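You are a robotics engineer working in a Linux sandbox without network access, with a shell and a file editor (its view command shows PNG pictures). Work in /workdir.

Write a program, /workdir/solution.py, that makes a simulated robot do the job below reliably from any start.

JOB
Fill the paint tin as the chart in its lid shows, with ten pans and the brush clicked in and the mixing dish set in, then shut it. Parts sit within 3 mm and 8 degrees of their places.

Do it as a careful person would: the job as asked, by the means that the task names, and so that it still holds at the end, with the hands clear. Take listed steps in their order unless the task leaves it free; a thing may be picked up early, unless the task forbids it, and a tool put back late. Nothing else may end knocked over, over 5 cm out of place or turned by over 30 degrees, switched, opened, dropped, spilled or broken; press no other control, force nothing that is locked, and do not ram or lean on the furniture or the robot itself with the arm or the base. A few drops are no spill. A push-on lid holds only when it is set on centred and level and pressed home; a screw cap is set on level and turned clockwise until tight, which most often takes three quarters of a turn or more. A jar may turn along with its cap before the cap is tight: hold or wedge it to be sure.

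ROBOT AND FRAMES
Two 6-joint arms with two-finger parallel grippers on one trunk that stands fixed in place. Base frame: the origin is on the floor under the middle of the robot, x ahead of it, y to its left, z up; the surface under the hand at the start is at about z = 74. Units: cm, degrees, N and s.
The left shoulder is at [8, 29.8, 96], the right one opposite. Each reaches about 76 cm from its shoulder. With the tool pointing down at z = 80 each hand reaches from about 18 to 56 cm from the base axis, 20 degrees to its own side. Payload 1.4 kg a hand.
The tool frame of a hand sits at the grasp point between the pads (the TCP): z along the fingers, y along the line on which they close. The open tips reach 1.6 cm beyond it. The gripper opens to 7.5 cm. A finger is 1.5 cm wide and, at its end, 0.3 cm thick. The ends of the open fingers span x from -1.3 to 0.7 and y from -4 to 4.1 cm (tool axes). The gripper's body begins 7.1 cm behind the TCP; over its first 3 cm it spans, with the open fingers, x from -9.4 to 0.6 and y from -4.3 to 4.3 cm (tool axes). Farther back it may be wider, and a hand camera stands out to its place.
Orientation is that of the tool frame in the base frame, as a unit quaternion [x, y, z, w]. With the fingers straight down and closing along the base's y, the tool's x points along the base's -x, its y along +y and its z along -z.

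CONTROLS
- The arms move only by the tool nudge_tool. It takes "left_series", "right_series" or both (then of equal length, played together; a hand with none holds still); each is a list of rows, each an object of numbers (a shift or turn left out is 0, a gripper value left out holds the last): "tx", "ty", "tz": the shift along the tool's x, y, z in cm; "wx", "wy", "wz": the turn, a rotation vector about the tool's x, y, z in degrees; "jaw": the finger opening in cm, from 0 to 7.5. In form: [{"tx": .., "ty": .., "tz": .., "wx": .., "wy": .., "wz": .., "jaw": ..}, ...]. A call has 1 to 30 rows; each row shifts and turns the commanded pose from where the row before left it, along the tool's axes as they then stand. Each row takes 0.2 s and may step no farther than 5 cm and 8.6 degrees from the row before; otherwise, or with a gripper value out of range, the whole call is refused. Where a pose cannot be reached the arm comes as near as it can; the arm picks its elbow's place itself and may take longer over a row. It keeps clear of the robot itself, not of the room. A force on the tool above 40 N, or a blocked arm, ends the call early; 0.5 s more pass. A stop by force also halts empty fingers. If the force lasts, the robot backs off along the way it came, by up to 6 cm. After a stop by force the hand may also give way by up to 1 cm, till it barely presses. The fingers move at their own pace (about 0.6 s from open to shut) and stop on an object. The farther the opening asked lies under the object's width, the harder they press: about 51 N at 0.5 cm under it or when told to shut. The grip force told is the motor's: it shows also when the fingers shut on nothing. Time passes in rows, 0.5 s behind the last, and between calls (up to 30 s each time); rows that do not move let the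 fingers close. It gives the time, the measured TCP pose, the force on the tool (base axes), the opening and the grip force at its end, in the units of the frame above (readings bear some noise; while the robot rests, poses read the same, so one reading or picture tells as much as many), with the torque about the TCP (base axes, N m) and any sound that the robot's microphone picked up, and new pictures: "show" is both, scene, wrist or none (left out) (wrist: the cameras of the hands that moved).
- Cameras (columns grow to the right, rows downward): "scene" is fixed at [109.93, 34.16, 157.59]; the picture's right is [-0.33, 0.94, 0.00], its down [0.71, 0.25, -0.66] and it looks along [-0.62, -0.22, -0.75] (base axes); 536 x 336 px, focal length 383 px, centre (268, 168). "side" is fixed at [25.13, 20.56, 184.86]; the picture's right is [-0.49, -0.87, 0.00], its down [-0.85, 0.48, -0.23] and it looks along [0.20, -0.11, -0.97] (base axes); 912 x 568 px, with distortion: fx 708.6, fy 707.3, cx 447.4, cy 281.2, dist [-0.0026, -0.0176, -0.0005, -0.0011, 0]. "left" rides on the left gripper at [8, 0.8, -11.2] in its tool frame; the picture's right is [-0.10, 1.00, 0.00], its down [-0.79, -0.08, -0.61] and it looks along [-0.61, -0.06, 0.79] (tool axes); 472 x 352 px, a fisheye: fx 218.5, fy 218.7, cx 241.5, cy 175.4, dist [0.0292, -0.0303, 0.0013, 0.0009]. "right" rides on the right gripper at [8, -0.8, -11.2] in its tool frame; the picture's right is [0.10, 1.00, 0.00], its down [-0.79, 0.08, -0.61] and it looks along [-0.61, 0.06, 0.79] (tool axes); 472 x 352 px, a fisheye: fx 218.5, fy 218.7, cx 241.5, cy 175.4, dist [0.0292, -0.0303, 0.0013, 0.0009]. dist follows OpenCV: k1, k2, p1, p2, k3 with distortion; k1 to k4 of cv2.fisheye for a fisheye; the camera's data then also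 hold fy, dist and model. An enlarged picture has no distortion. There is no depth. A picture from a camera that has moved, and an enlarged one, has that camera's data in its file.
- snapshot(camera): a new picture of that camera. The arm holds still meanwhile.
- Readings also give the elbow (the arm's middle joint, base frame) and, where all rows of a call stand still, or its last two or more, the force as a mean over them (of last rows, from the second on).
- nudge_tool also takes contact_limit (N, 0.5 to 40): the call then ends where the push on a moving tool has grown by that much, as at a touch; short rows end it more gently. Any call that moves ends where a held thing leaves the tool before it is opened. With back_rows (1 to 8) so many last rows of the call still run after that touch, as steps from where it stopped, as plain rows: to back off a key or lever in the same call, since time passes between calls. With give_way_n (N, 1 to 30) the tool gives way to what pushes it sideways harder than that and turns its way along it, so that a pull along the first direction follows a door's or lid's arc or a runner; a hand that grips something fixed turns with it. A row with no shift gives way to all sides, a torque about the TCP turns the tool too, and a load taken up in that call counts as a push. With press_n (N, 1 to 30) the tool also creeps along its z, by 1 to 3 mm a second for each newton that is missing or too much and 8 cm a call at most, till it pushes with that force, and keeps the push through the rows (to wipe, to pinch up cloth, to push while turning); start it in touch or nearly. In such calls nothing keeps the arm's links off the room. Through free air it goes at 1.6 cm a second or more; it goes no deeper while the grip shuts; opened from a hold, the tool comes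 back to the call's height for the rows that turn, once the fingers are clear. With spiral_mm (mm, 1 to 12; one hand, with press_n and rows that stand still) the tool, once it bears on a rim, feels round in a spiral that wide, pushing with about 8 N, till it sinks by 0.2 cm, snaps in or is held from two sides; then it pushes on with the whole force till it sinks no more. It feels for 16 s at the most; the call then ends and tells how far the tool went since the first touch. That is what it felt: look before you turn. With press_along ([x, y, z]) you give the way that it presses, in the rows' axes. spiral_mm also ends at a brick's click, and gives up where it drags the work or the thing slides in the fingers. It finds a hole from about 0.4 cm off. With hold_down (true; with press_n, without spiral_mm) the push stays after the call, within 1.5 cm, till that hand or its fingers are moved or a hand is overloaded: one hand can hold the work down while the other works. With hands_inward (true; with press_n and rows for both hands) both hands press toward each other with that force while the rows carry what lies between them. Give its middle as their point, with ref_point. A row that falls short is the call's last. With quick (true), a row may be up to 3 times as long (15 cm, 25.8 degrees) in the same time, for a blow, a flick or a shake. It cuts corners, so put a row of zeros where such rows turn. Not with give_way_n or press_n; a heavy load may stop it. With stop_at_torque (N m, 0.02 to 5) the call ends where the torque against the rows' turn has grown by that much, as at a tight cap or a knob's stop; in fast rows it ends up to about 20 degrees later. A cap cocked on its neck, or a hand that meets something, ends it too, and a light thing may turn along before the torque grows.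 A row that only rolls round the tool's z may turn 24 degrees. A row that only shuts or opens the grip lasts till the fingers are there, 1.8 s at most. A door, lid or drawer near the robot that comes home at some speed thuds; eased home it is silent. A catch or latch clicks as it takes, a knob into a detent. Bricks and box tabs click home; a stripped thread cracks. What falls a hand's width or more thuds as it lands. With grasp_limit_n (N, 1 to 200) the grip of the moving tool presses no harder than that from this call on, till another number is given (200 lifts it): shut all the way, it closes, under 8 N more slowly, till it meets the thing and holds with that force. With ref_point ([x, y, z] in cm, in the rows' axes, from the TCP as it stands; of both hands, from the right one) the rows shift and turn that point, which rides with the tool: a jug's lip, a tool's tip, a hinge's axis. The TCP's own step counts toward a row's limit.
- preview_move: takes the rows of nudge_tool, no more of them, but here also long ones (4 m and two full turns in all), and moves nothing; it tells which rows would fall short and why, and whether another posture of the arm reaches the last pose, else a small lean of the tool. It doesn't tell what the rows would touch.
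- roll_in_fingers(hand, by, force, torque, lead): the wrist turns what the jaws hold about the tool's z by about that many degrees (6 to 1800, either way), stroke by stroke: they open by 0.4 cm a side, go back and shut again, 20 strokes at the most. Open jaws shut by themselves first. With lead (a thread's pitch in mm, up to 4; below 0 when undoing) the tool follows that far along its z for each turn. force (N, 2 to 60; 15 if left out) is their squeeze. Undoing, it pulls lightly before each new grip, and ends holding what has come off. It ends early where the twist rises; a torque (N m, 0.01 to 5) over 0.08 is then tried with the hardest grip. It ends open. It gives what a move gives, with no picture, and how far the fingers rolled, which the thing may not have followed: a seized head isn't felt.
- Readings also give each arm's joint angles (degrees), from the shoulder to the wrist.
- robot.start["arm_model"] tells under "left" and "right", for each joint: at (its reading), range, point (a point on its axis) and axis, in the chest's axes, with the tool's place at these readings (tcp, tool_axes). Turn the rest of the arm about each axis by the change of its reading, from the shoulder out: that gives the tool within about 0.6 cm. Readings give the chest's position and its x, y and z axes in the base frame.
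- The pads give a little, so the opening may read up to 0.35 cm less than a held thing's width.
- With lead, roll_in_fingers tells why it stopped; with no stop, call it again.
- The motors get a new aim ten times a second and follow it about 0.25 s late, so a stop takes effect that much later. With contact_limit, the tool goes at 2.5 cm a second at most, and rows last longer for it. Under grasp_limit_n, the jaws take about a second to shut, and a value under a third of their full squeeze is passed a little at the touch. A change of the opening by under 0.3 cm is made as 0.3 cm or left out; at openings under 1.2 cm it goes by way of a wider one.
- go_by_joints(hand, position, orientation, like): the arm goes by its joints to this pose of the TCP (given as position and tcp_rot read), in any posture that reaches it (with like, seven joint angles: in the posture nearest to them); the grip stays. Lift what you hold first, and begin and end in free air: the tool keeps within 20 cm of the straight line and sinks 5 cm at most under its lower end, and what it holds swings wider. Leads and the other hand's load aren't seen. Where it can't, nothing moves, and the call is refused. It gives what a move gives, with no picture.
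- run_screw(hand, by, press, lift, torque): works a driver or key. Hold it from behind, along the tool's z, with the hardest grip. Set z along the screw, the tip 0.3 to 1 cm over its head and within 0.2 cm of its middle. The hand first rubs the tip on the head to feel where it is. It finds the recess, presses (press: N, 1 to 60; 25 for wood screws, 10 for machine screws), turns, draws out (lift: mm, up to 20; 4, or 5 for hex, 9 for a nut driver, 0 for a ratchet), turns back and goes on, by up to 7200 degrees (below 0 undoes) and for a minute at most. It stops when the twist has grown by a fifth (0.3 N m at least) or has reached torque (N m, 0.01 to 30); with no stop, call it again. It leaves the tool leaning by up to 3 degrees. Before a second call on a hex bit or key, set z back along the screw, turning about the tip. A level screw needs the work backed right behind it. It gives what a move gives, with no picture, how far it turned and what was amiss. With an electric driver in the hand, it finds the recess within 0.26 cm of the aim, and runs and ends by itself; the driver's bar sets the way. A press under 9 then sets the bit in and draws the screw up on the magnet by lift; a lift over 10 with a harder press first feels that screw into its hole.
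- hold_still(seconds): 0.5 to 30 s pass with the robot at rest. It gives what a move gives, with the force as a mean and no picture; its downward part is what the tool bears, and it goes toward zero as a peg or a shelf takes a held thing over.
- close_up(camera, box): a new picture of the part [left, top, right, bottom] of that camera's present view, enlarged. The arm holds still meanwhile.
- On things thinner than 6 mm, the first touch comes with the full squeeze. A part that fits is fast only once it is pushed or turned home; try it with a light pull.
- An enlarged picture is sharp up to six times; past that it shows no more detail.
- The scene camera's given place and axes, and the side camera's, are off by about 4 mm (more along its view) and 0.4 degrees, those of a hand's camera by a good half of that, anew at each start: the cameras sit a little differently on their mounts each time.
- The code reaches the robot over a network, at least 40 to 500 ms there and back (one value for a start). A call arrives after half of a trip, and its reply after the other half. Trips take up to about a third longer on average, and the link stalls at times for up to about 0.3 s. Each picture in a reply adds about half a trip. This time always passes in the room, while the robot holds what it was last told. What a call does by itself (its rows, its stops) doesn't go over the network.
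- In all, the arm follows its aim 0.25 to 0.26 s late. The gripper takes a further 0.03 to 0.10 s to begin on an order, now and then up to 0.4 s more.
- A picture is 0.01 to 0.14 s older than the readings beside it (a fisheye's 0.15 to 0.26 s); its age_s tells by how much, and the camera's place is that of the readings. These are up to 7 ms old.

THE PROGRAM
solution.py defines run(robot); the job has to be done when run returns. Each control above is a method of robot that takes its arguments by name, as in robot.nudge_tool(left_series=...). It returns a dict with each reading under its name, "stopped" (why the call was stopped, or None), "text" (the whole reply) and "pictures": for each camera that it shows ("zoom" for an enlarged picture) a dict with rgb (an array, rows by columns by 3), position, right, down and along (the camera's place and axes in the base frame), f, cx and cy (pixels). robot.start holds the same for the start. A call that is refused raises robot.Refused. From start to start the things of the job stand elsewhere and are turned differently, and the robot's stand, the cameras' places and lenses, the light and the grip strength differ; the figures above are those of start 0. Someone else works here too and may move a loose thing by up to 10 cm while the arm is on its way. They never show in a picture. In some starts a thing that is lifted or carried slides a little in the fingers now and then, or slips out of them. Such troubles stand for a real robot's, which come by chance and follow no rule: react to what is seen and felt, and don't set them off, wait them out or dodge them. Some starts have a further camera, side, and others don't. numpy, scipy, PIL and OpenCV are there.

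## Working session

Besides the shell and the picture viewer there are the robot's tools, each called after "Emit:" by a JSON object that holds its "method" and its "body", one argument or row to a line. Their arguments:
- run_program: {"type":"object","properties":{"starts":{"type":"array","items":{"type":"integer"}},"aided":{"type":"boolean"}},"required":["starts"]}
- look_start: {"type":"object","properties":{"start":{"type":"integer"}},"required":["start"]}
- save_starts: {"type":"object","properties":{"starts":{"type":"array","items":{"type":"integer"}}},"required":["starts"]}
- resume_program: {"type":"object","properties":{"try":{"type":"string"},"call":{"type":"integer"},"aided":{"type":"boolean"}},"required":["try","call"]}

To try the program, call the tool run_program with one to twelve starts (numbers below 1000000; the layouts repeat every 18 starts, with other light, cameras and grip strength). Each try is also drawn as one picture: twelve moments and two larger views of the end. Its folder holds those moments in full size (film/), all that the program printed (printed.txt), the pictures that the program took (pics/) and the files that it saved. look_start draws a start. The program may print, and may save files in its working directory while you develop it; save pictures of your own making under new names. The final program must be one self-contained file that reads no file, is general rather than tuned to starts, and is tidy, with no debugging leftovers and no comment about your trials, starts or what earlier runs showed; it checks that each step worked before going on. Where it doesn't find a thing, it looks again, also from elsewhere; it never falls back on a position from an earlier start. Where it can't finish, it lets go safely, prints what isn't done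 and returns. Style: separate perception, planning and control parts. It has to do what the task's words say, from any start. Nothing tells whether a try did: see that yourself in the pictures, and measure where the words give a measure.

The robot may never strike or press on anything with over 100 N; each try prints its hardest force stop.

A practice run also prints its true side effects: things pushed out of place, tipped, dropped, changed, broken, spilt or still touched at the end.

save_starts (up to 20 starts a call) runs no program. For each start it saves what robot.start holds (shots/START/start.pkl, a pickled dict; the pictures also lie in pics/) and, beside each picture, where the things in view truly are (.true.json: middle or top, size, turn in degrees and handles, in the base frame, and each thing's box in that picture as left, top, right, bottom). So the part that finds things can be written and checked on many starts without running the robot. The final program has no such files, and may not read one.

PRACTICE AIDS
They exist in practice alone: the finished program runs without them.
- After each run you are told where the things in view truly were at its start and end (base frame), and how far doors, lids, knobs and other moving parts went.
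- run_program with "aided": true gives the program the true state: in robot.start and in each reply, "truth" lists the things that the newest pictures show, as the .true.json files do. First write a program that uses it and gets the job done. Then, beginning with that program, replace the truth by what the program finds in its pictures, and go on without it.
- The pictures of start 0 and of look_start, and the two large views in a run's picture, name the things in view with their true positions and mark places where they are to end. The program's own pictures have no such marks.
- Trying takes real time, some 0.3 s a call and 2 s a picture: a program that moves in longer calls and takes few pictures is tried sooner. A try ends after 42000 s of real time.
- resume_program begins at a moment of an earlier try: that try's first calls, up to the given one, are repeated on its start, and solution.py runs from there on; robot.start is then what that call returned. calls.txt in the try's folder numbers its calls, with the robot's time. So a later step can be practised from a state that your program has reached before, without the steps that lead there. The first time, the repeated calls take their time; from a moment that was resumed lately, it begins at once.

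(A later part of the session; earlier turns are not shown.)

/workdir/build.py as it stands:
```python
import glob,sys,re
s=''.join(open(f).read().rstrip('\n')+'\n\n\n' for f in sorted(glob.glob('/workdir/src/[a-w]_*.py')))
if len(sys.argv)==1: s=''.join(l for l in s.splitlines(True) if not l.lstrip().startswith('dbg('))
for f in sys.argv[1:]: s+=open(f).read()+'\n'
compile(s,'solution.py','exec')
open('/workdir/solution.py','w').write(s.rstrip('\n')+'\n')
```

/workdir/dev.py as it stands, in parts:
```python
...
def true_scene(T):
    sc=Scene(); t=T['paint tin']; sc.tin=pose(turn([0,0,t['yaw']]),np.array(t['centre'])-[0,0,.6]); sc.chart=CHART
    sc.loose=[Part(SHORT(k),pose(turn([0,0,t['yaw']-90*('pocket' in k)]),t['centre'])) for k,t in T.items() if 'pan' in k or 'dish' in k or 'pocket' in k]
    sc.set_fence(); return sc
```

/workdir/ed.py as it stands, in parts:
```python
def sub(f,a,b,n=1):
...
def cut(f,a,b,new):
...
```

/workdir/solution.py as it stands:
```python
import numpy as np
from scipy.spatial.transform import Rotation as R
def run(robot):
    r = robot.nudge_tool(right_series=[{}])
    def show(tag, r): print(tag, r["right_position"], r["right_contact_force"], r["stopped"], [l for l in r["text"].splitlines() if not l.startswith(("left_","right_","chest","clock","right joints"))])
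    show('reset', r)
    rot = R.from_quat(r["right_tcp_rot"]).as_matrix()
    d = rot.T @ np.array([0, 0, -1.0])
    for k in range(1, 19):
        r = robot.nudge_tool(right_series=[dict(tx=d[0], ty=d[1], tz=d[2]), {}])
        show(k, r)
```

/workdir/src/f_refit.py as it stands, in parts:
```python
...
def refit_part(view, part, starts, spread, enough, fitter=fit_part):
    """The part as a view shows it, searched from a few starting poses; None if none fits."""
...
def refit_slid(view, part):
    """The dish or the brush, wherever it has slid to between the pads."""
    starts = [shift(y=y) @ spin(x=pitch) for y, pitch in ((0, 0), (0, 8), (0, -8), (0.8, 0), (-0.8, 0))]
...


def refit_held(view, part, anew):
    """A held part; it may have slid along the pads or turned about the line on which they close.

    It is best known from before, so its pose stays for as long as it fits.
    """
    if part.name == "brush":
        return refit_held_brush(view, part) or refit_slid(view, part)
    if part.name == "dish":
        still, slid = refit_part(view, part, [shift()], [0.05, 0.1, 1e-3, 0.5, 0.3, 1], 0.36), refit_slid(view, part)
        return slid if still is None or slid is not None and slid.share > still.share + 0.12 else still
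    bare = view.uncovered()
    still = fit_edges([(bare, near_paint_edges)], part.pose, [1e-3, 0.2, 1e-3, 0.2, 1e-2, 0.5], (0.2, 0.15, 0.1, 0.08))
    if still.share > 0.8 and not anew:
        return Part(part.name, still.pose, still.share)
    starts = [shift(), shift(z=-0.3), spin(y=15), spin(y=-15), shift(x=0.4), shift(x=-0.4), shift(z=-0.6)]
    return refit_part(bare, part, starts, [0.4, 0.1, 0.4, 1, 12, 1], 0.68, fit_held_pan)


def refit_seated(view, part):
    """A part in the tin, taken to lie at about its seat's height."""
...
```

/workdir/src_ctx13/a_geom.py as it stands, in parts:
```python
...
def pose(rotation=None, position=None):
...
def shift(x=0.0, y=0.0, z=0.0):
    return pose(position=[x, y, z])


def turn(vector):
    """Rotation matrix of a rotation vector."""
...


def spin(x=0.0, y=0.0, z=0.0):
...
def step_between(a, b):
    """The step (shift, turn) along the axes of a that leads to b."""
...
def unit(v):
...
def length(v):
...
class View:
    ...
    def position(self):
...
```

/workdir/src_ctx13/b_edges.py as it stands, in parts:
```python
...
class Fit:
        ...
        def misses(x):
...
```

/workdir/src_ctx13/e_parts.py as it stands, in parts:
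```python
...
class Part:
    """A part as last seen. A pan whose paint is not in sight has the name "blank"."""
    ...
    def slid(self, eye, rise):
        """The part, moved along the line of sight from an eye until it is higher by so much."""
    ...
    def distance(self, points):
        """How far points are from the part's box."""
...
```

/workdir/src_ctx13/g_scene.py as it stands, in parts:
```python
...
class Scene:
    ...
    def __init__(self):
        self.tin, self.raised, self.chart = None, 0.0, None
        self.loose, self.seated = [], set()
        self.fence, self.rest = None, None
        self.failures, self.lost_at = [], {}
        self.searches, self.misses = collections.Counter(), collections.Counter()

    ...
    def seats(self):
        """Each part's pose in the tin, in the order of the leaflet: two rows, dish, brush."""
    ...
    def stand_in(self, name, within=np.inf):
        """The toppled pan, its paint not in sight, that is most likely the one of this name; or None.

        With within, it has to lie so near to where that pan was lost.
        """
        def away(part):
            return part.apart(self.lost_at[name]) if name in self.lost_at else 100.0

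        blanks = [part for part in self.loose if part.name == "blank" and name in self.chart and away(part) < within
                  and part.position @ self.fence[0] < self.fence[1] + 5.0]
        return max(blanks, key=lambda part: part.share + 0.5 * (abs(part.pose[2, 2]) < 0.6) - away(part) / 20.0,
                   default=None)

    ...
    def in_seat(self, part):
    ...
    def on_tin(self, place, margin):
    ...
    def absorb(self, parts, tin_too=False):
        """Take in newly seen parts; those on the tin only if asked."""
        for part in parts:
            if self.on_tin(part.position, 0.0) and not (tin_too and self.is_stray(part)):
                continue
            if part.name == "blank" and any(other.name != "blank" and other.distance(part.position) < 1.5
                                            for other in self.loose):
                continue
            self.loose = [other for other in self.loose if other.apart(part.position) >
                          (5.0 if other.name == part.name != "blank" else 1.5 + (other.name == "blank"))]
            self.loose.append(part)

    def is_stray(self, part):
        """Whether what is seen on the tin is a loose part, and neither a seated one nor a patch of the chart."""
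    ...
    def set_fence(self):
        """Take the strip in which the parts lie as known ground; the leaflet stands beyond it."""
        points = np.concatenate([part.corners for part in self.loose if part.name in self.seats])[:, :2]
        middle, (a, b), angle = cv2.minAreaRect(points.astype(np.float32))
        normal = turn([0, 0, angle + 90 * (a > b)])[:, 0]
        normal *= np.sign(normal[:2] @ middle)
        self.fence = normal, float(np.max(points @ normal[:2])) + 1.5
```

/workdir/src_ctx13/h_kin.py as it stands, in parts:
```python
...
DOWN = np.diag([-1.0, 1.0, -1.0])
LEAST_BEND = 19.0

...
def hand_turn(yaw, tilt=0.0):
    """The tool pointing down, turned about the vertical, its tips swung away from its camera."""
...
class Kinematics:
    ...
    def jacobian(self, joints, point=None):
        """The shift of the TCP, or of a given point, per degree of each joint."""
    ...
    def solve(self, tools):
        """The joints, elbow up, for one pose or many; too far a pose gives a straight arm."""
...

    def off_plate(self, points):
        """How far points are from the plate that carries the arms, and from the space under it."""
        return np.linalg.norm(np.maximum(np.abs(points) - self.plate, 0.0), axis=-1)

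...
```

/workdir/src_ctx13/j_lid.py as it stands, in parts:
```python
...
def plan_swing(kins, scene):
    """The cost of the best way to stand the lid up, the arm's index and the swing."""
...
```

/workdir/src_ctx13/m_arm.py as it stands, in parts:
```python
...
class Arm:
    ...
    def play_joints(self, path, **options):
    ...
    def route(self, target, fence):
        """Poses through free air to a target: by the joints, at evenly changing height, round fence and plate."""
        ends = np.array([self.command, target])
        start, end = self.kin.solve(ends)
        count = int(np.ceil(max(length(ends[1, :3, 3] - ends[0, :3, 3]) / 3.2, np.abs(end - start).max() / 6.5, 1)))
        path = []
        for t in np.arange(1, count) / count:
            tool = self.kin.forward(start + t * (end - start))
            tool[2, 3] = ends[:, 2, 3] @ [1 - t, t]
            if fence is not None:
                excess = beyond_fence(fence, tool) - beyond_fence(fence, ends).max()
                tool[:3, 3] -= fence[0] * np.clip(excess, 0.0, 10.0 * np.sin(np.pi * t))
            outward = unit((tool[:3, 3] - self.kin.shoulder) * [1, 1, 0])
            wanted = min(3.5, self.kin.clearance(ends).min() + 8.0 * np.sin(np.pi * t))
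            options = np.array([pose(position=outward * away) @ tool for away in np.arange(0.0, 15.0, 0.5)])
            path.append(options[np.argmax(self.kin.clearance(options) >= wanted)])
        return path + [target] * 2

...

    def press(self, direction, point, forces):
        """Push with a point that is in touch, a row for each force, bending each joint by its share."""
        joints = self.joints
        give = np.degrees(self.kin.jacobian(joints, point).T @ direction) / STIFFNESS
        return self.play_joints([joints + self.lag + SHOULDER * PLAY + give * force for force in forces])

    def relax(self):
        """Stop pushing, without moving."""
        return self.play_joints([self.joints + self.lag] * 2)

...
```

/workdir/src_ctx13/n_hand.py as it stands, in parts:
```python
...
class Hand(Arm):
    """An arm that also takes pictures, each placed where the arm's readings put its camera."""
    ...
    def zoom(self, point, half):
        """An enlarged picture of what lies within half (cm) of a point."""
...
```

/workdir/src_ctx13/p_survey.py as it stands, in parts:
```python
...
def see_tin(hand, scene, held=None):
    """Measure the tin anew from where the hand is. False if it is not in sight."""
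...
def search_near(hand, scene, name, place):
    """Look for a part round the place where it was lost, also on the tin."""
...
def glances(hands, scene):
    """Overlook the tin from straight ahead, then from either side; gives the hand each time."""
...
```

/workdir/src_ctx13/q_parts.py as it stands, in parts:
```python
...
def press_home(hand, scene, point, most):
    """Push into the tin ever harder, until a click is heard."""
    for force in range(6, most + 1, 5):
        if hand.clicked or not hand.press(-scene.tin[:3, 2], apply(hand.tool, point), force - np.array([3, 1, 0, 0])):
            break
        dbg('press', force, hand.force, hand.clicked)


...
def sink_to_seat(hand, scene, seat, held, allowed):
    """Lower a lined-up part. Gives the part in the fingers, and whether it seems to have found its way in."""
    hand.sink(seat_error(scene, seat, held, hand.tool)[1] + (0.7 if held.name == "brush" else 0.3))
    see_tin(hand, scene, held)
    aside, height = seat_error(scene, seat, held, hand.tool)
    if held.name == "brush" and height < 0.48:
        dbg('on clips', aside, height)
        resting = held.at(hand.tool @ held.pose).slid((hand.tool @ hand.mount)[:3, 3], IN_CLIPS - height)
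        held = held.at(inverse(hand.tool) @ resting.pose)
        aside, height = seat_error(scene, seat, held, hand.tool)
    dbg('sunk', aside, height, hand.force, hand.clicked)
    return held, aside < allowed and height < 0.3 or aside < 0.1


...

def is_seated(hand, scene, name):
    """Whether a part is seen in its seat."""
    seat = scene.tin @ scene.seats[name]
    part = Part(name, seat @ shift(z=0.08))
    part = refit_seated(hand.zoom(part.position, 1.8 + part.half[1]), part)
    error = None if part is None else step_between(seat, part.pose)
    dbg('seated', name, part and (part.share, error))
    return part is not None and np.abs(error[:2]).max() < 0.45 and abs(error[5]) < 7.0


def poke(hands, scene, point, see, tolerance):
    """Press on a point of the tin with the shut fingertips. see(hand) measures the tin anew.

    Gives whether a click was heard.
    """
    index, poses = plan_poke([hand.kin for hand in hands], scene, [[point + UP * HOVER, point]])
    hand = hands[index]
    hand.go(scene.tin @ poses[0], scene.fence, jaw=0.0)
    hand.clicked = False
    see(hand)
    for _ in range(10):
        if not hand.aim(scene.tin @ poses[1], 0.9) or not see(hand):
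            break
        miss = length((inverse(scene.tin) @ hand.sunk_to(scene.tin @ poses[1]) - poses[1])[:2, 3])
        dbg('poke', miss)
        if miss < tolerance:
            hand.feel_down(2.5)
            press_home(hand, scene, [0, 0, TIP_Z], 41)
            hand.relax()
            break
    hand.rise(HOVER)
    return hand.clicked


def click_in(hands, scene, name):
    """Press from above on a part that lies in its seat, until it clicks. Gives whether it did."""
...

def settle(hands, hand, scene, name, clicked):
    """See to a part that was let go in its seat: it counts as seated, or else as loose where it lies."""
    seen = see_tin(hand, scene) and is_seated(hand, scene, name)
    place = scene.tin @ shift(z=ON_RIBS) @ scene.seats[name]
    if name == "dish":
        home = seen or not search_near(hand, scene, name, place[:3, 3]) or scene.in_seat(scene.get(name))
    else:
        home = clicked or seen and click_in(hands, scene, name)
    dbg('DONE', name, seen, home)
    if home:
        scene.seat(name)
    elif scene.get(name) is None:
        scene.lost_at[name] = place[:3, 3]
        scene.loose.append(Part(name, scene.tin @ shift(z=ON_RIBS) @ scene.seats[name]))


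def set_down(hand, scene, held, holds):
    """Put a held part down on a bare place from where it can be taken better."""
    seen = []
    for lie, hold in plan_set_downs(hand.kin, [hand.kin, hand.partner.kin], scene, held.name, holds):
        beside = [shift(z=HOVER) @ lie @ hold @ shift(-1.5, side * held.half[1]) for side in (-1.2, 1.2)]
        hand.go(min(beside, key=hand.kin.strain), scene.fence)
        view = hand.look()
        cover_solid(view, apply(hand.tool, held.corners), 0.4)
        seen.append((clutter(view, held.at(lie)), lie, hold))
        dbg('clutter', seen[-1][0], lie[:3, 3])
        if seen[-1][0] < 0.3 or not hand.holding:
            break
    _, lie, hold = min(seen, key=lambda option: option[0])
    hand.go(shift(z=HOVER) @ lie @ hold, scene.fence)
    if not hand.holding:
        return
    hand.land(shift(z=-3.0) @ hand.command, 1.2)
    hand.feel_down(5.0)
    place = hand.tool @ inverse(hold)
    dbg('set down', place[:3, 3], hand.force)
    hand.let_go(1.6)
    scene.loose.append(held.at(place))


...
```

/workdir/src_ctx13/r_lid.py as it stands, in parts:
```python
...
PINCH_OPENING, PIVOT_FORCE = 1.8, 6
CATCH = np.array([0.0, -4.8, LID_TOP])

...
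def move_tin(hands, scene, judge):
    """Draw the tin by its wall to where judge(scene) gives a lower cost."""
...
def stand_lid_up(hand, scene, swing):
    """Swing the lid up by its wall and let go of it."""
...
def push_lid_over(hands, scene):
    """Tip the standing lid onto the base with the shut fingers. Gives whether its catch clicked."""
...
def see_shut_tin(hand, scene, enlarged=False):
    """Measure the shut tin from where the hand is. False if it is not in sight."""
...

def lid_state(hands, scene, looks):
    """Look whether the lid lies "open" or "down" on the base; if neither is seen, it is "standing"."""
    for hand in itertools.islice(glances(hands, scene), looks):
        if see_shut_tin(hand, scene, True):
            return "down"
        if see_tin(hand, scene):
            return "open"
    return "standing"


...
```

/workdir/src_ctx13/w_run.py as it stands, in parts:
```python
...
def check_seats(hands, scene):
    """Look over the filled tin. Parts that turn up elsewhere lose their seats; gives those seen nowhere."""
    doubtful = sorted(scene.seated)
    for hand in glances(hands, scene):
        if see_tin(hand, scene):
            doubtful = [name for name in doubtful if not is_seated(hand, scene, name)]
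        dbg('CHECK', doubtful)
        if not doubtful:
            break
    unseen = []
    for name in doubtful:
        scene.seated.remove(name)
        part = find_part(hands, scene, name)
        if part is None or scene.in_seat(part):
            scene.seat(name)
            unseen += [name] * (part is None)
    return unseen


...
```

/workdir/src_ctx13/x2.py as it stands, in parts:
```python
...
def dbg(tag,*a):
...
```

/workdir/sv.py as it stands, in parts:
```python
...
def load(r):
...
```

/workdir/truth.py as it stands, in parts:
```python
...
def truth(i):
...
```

```bash
cd /workdir && cat > e2.py <<'E'
from ed import *
# held dish
sub('f_refit','''        still, slid = refit_part(view, part, [shift()], [0.05, 0.1, 1e-3, 0.5, 0.3, 1], 0.36), refit_slid(view, part)
        return slid if still is None or slid is not None and slid.share > still.share + 0.12 else still
''','''        still, slid = refit_part(view, part, [shift()], [0.05, 0.1, 1e-3, 0.5, 0.3, 1], 0.38), refit_slid(view, part)
        return slid if still is None or slid is not None and slid.share > still.share + 0.16 * (not anew) else still
''')
# press
cut('m_arm','    def press(self','    def relax','''    def press(self, direction, point, force):
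        """Push with a point that is in touch, bending each joint by its share.

        The push eases off within the call: the robot drops a command that is left far beyond the tool.
        """
        joints = self.joints
        give = np.degrees(self.kin.jacobian(joints, point).T @ direction) / STIFFNESS
        forces = [force - 3, force - 1] + [force] * 4 + [force / 2]
        return self.play_joints([joints + self.lag + SHOULDER * PLAY + give * force for force in forces])

''')
sub('q_parts','force - np.array([3, 1, 0, 0])):','force):')
# route within reach
sub('h_kin','''    def off_plate(self''','''    def drawn_in(self, tool, elbow):
        """A pose, drawn toward the shoulder as far as it takes to bend the elbow so much."""
        inward = unit((self.shoulder - tool[:3, 3]) * [1, 1, 0])
        options = np.array([pose(position=inward * way) @ tool for way in np.arange(0.0, 10.0, 0.25)])
        return options[np.argmax(self.solve(options)[:, 2] >= elbow)]

    def off_plate(self''')
sub('h_kin','LEAST_BEND = 19.0','LEAST_BEND, EASY_BEND = 19.0, 34.0')
sub('m_arm','''            outward = unit((tool[:3, 3] - self.kin.shoulder) * [1, 1, 0])
''','''            tool = self.kin.drawn_in(tool, min(EASY_BEND, start[2] + t * (end - start)[2]))
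            outward = unit((tool[:3, 3] - self.kin.shoulder) * [1, 1, 0])
''')
sub('q_parts','hand.go(min(beside, key=hand.kin.strain), scene.fence)','hand.go(hand.kin.drawn_in(min(beside, key=hand.kin.strain), EASY_BEND), scene.fence)')
# dish acceptance
sub('q_parts','return held, aside < allowed and height < 0.3 or aside < 0.1','return held, aside < allowed and height < 0.3 or aside < 0.1 and (held.name != "dish" or height < 0.4)')
cut('q_parts','def is_seated','def poke','''def see_seated(hand, scene, name):
    """How a part that is seen in its seat is shifted and turned from it; None if it is not seen there."""
    seat = scene.tin @ scene.seats[name]
    part = Part(name, seat @ shift(z=0.08))
    part = refit_seated(hand.zoom(part.position, 1.8 + part.half[1]), part)
    error = None if part is None else step_between(seat, part.pose)
    dbg('seated', name, part and (part.share, error))
    near = error is not None and np.abs(error[:2]).max() < (0.8 if name == "dish" else 0.45) and abs(error[5]) < 7.0
    return error if near else None


''')
sub('w_run','if not is_seated(hand, scene, name)]','if see_seated(hand, scene, name) is None]')
cut('q_parts','def settle','def set_down','''def settle(hands, hand, scene, name, clicked):
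    """See to a part that was let go in its seat: it counts as seated, or else as loose where it lies.

    The dish does not click; it is in if it lies level and square, and so on none of its ribs.
    """
    error = see_seated(hand, scene, name) if see_tin(hand, scene) else None
    place = scene.tin @ shift(z=ON_RIBS) @ scene.seats[name]
    if name != "dish":
        home = clicked or error is not None and click_in(hands, scene, name)
    elif error is not None:
        scene.misses[name] += 1
        home = length(error[3:]) < 1.5 + 0.5 * scene.misses[name]
    else:
        home = not search_near(hand, scene, name, place[:3, 3]) or scene.in_seat(scene.get(name))
    dbg('DONE', name, error is not None, home)
    if home:
        scene.seat(name)
    elif scene.get(name) is None:
        scene.lost_at[name] = place[:3, 3]
        scene.loose.append(Part(name, scene.tin @ shift(z=ON_RIBS) @ scene.seats[name]))


''')
# poke
sub('q_parts','''    see(hand)
    for _ in range(10):
        if not hand.aim(scene.tin @ poses[1], 0.9) or not see(hand):
            break
''','''    seen_from_above = see(hand)
    for _ in range(10):
        if not hand.aim(scene.tin @ poses[1], 0.9) or not (see(hand) or seen_from_above):
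            break
''')
# lid
sub('r_lid','CATCH = np.array([0.0, -4.8, LID_TOP])','CATCH = np.array([0.0, -4.6, LID_TOP])\nLID_TRIES = {"open": 10, "standing": 5, "down": 4}')
cut('r_lid','def lid_state',None,'''def lid_state(hands, scene, just_raised):
    """Look whether the lid lies "open" or "down" on the base; if neither is seen, it is "standing".

    A lid that was just raised does not count as down: from behind it shows the same label.
    """
    for hand in itertools.islice(glances(hands, scene), 1 if just_raised else 3):
        if not just_raised and see_shut_tin(hand, scene, True):
            return "down"
        if see_tin(hand, scene):
            return "open"
    return "standing"


def raise_lid(hands, scene, allowed_cost):
    """Stand the lid up in the best way, after drawing the tin to a better place if that way is too hard."""
    kins = [hand.kin for hand in hands]
    for limit in (allowed_cost, 2 * SWING_COST):
        if plan_swing(kins, scene)[0] > limit:
            move_tin(hands, scene, lambda scene: plan_swing(kins, scene)[0])
    cost, index, swing = plan_swing(kins, scene)
    dbg('swing', cost, index, swing.pinches[0][:3, 3], swing.pivot, swing.angles[-1])
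    if np.isfinite(cost):
        stand_lid_up(hands[index], scene, swing)
        scene.failures.append(scene.tin @ swing.poses[0])
        scene.misses["pivot"] += swing.pivot > 0


def shut_lid(hands, scene):
    """Stand the lid up, tip it over and press it home. Gives whether it was heard and seen to shut."""
    tries, state, latched = collections.Counter(), None, False
    while True:
        state = lid_state(hands, scene, state == "open")
        dbg('LID', state, latched)
        tries[state] += 1
        if state == "down" and latched or tries[state] > LID_TRIES[state]:
            return state == "down" and latched
        if state == "open":
            raise_lid(hands, scene, SWING_COST if tries[state] % 3 else 0.0)
        elif state == "standing":
            latched = push_lid_over(hands, scene)
        else:
            latched = poke(hands, scene, CATCH, lambda hand: see_shut_tin(hand, scene), 0.5)
''')
# area
sub('g_scene','self.fence, self.rest = None, None','self.ground, self.fence, self.rest = None, None, None')
sub('g_scene','''                  and part.position @ self.fence[0] < self.fence[1] + 5.0]''','''                  and part.position @ self.fence[0] < self.fence[1] + 5.0 and self.ground.distance(part.position) < 12]''')
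sub('g_scene','''            if self.on_tin(part.position, 0.0) and not (tin_too and self.is_stray(part)):
                continue
''','''            if self.on_tin(part.position, 0.0) and not (tin_too and self.is_stray(part)):
                continue
            if part.position[0] < 3.0 or self.ground is not None and self.ground.distance(part.position) > 30.0:
                continue
''')
sub('g_scene','''        normal = turn([0, 0, angle + 90 * (a > b)])[:, 0]
''','''        self.ground = Part("ground", shift(*middle, LYING_Z) @ spin(z=angle), half=np.array([a / 2, b / 2, 5.0]))
        normal = turn([0, 0, angle + 90 * (a > b)])[:, 0]
''')
E
python3 e2.py && python3 lint.py | grep -v "unused local"; grep -n "def step_between" -A6 src/a_geom.py; grep -n "is_seated" src/*.py sm.py; sed -n 1,40p sm.py
```

```text
2764 lines
73:def step_between(a, b):
74-    """The step (shift, turn) along the axes of a that leads to b."""
75-    d = inverse(a) @ b
76-    return np.r_[d[:3, 3], turn_vector(d)]
77-
78-
79-def unit(v):
# summary of a run: per part time/attempts, stops, lid steps
import sys,re,glob
r=sys.argv[1].split('_')
for d in sorted(glob.glob('/workdir/runs/%03d_start%s'%(int(r[0]),r[1] if len(r)>1 else '*'))):
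    out=[]; cur=None; t0=0; ev=''
    for l in open(d+'/dbg.txt'):
        m=re.match(r'(\d+)\|\d+\|-?\d+ (.*)',l)
        if not m: continue
        t,w=int(m[1]),m[2].split()
        if w[0]=='PART':
            if w[1]!=cur: cur,t0,ev=w[1],t,''
            ev+='b' if w[3]=='blank' else '.'
        elif w[0]=='sunk': ev+='s'
        elif w[:2]==['set','down']: ev+='D'
        elif w[0]=='pull': ev+='U'*(float(w[1])>=.7 and float(w[2])<=.25*float(w[1]))
        elif w[:2]==['held','None']: ev+='N'
        elif w[0]=='STOP': ev+='B' if 'blocked' in l else 'R' if 'None' in w[2] else 'F'; out+=['[%d FORCE]'%t]*(ev[-1]=='F')
        elif w[0]=='poke': ev+='p'*(not ev.endswith('p'))
        elif w[0]=='drag': out.append('[drag@%d%s]'%(t,' None'*(w[1]=='None')))
        elif w[0]=='DONE': out.append('%s@%d %s%s%s'%(cur[:3],t,ev,'' if w[2]=='True' else '?','' if w[3]=='True' or cur=='dish' else '!')); ev=''
        elif w[0] in('CHECK','FILLED','MISSING') and '()' not in w[1]: out.append('[%d %s]'%(t,m[2][:60]))
        elif w[0]=='LID': out.append('%s@%d%s'%(w[1],t,ev)); ev=''
        elif w[:2]==['left','lid']: out.append('lid='+w[2][1:])
        elif w[0]=='TROUBLE': out.append('[TROUBLE %d]'%t)
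    print(d[14:],'|',' '.join(out),'|',open(d+'/printed.txt').read().strip()[-100:])
```

```bash
cd /workdir; cat > t81.py <<'E'
from dev import *
import time
s=pickle.load(open('shots/200/start.pkl','rb'))
class R: start=s
a=Hand(R,'right'); T=pose(hand_turn(55,32),[39,21,82])
print(a.kin.solve(T), a.kin.solve(a.kin.drawn_in(T,EASY_BEND)), a.kin.drawn_in(T,EASY_BEND)[:3,3])
t=time.time(); P=a.route(T,None); print(time.time()-t, np.round(a.kin.solve(P)[:,2]))
Tr=json.load(open(glob.glob('shots/200/pics/*scene*.true.json')[0]))
for n in (200,201,217):
    try:
        sc=true_scene(truth(n)); print(sc.ground.pose[:3,3],sc.ground.half,[round(float(sc.ground.distance(p.position)),1) for p in sc.loose])
    except Exception as e: print(repr(e))
E
python3 t81.py; cat src/x2.py > src/x4.py; cat >> src/x4.py <<'E'

_settle=settle; FORCED=[0]
def settle(hands,hand,scene,name,clicked):
    _settle(hands,hand,scene,name,clicked)
    if name=='dish' and name in scene.seated and not FORCED[0] and round(SPY.start['left_position'][0]*100)%3==0:
        FORCED[0]=1; dbg('FORCED retake'); scene.seated.remove(name); scene.loose.append(Part(name,scene.tin@shift(z=ON_RIBS)@scene.seats[name]))
E
python3 build.py src/x4.py && python3 -c "import ast;ast.parse(open('solution.py').read())"
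```

```text
[57.27  68.332 37.805 41.883 91.207  1.932] [57.27  68.332 37.805 41.883 91.207  1.932] [39. 21. 82.]
0.004571437835693359 [74. 71. 68. 65. 61. 58. 54. 50. 46. 42. 38. 38.]
[52.575  7.608 75.2  ] [43.036 17.053  5.   ] [0.0, 0.0, 0.0, 0.0, 0.0, 0.0, 0.0, 0.0, 0.0, 0.0, 0.0, 0.0, 0.0]
[51.803 16.371 75.2  ] [39.243 12.356  5.   ] [0.0, 0.0, 0.0, 0.0, 0.0, 0.0, 0.0, 0.0, 0.0, 0.0, 0.0, 0.0, 0.0]
[35.4  39.47 75.2 ] [14.495 36.166  5.   ] [0.0, 0.0, 0.0, 0.0, 0.0, 0.0, 0.0, 0.0, 0.0, 0.0, 0.0, 0.0, 0.0]
```

```bash
cd /workdir; ls; wc -l solution.py; head -c 600 solution.py
```

```text
brush.pkl
build.py
calib.py
col.pkl
crop.py
dev.py
e.py
e1.py
e2.py
e_lid.py
ed.py
expo.pkl
lg.py
lint.py
mont.py
p1.py
p2.py
p3.py
p4.py
p5.py
pics
runs
shots
sm.py
solution.py
src
src_ctx12
src_ctx13
src_ctx9
start0
sv.py
t1.py
t10.py
t11.py
t12.py
t13.py
t14.py
t15.py
t16.py
t17.py
t18.py
t19.py
t2.py
t20.py
t21.py
t22.py
t23.py
t24.py
t25.py
t26.py
t27.py
t28.py
t29.py
t3.py
t30.py
t31.py
t32.py
t33.py
t34.py
t35.py
t36.py
t37.py
t38.py
t39.py
t4.py
t40.py
t41.py
t42.py
t43.py
t44.py
t45.py
t46.py
t47.py
t48.py
t49.py
t5.py
t50.py
t51.py
t52.py
t53.py
t54.py
t55.py
t56.py
t57.py
t58.py
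t59.py
t6.py
t60.py
t61.py
t62.py
t63.py
t64.py
t65.py
t66.py
t67.py
t68.py
t69.py
t7.py
t70.py
t71.py
t72.py
t73.py
t74.py
t75.py
t76.py
t77.py
t78.py
t79.py
t8.py
t80.py
t81.py
t9.py
truth.py
v
2858 solution.py
"""Fill a paint tin as the chart in its lid shows, and shut it.

The hand cameras find the tin, read its chart and find the parts. Each pan, the dish and the brush
is then taken, measured in the fingers, lined up with its seat and pressed in. Last, the lid is stood
up by its wall, tipped over and pressed until its catch clicks.

The file holds, in this order: geometry, perception, planning, control and the job.
"""

import collections
import copy
import functools
import itertools

import cv2
import numpy as np
from scipy import ndimage
from scipy.optimize import linear_sum_assignment
from scip
```

```bash
cd /workdir; python3 build.py src/x4.py; python3 -c "import ast;ast.parse(open('solution.py').read())"; cat src/x4.py | head -120
```

```text
import pickle,sys,traceback
np.set_printoptions(precision=2, suppress=True, linewidth=250, legacy='1.25')
LOG=[]; CLOCK=[0]; OUT=open('dbg.txt','w')
def _f(a):
    if isinstance(a,(float,np.floating)): return '%.2f'%a
    if isinstance(a,(list,tuple)): return '('+' '.join(_f(x) for x in a)+')'
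    return str(a)
def dbg(tag,*a):
    if tag=='view':
        v=a[0]; LOG.append(dict(view={k:b for k,b in v.__dict__.items() if k not in('rgb','whiteness','cover')},png=cv2.imencode('.jpg',v.rgb,[1,97,cv2.IMWRITE_JPEG_SAMPLING_FACTOR,cv2.IMWRITE_JPEG_SAMPLING_FACTOR_444])[1],cover=cv2.imencode('.png',v.cover)[1],notes=[])); return
    if tag=='data':
        LOG[-1].update(a[0]); return
    line=tag+' '+' '.join(_f(x) for x in a); print('%d|%d|%d'%(CLOCK[0],CALLS[0],len(LOG)-1),line,file=OUT,flush=True)
    if LOG: LOG[-1]['notes'].append(line)
CALLS=[0]; LAST=[None]
class _Spy:
    def __init__(s,r): s.r=r; s.start=r.start; s.Refused=r.Refused; s.truth={t['name']:t for t in r.start.get('truth',[])}
    def __getattr__(s,n):
        def f(**k):
            r=LAST[0]=getattr(s.r,n)(**k); CALLS[0]+=1; CLOCK[0]=r.get('clock',CLOCK[0])
            for t in r.get('truth',[]): s.truth[t['name']]=t
            if r.get('stopped') or 'out of reach' in r.get('text',''): h='left' if 'left' in str(r.get('stopped') or k) else 'right'; dbg('STOP',n,str(r.get('stopped'))[:70],[l[:110] for l in r['text'].splitlines() if 'reach' in l],np.round(r[h+'_joint angles']),r[h+'_contact_force'])
            for l in r.get('text','').splitlines():
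                if l.startswith('heard'): dbg(l)
            return r
        return f
_run=run
def run(robot):
    global SPY
    SPY=_Spy(robot)
    try: _run(SPY)
    finally: pickle.dump(LOG,open('log.pkl','wb'))

def LIDNOW(hand):
    r=SPY.r.nudge_tool(**{hand.side+'_series':[{}]},show='scene'); T={t['name']:t for t in r.get('truth',[])}
    return round(180-T.get('paint tin lid',{}).get('now',999),1),[T.get('paint tin',{}).get(k) for k in('centre','yaw','tilt')]

def TRUE(hand,scene,held):
    r=SPY.r.nudge_tool(**{hand.side+'_series':[{}]},show='both'); T={**SPY.truth,**{t['name']:t for t in r.get('truth',[])}}
    t=T['paint tin']; m=pose(turn([0,0,t['yaw']]),np.array(t['centre'])-[0,0,.6])
    b=[v for k,v in T.items() if held.name in k.split()[:1]+[{'pocket':'brush','mixing':'dish'}.get(k.split()[0])] and 'rest' not in k][0]
    e=inverse(scene.tin)@hand.tool@held.pose
    return 'true',apply(inverse(m),b['centre']),wrap(b['yaw']-t['yaw'],180),b['tilt'],t['tilt'],'est',e[:3,3],round(wrap(heading(e[:3,1 if held.name=='brush' else 0]),180),1),round(np.degrees(e[2,1]),1),'held',held.position

Arm.force=property(lambda s:np.array(s.reply[s.side+"_contact_force"]))

_settle=settle; FORCED=[0]
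def settle(hands,hand,scene,name,clicked):
    _settle(hands,hand,scene,name,clicked)
    if name=='dish' and name in scene.seated and not FORCED[0] and round(SPY.start['left_position'][0]*100)%3==0:
        FORCED[0]=1; dbg('FORCED retake'); scene.seated.remove(name); scene.loose.append(Part(name,scene.tin@shift(z=ON_RIBS)@scene.seats[name]))
```

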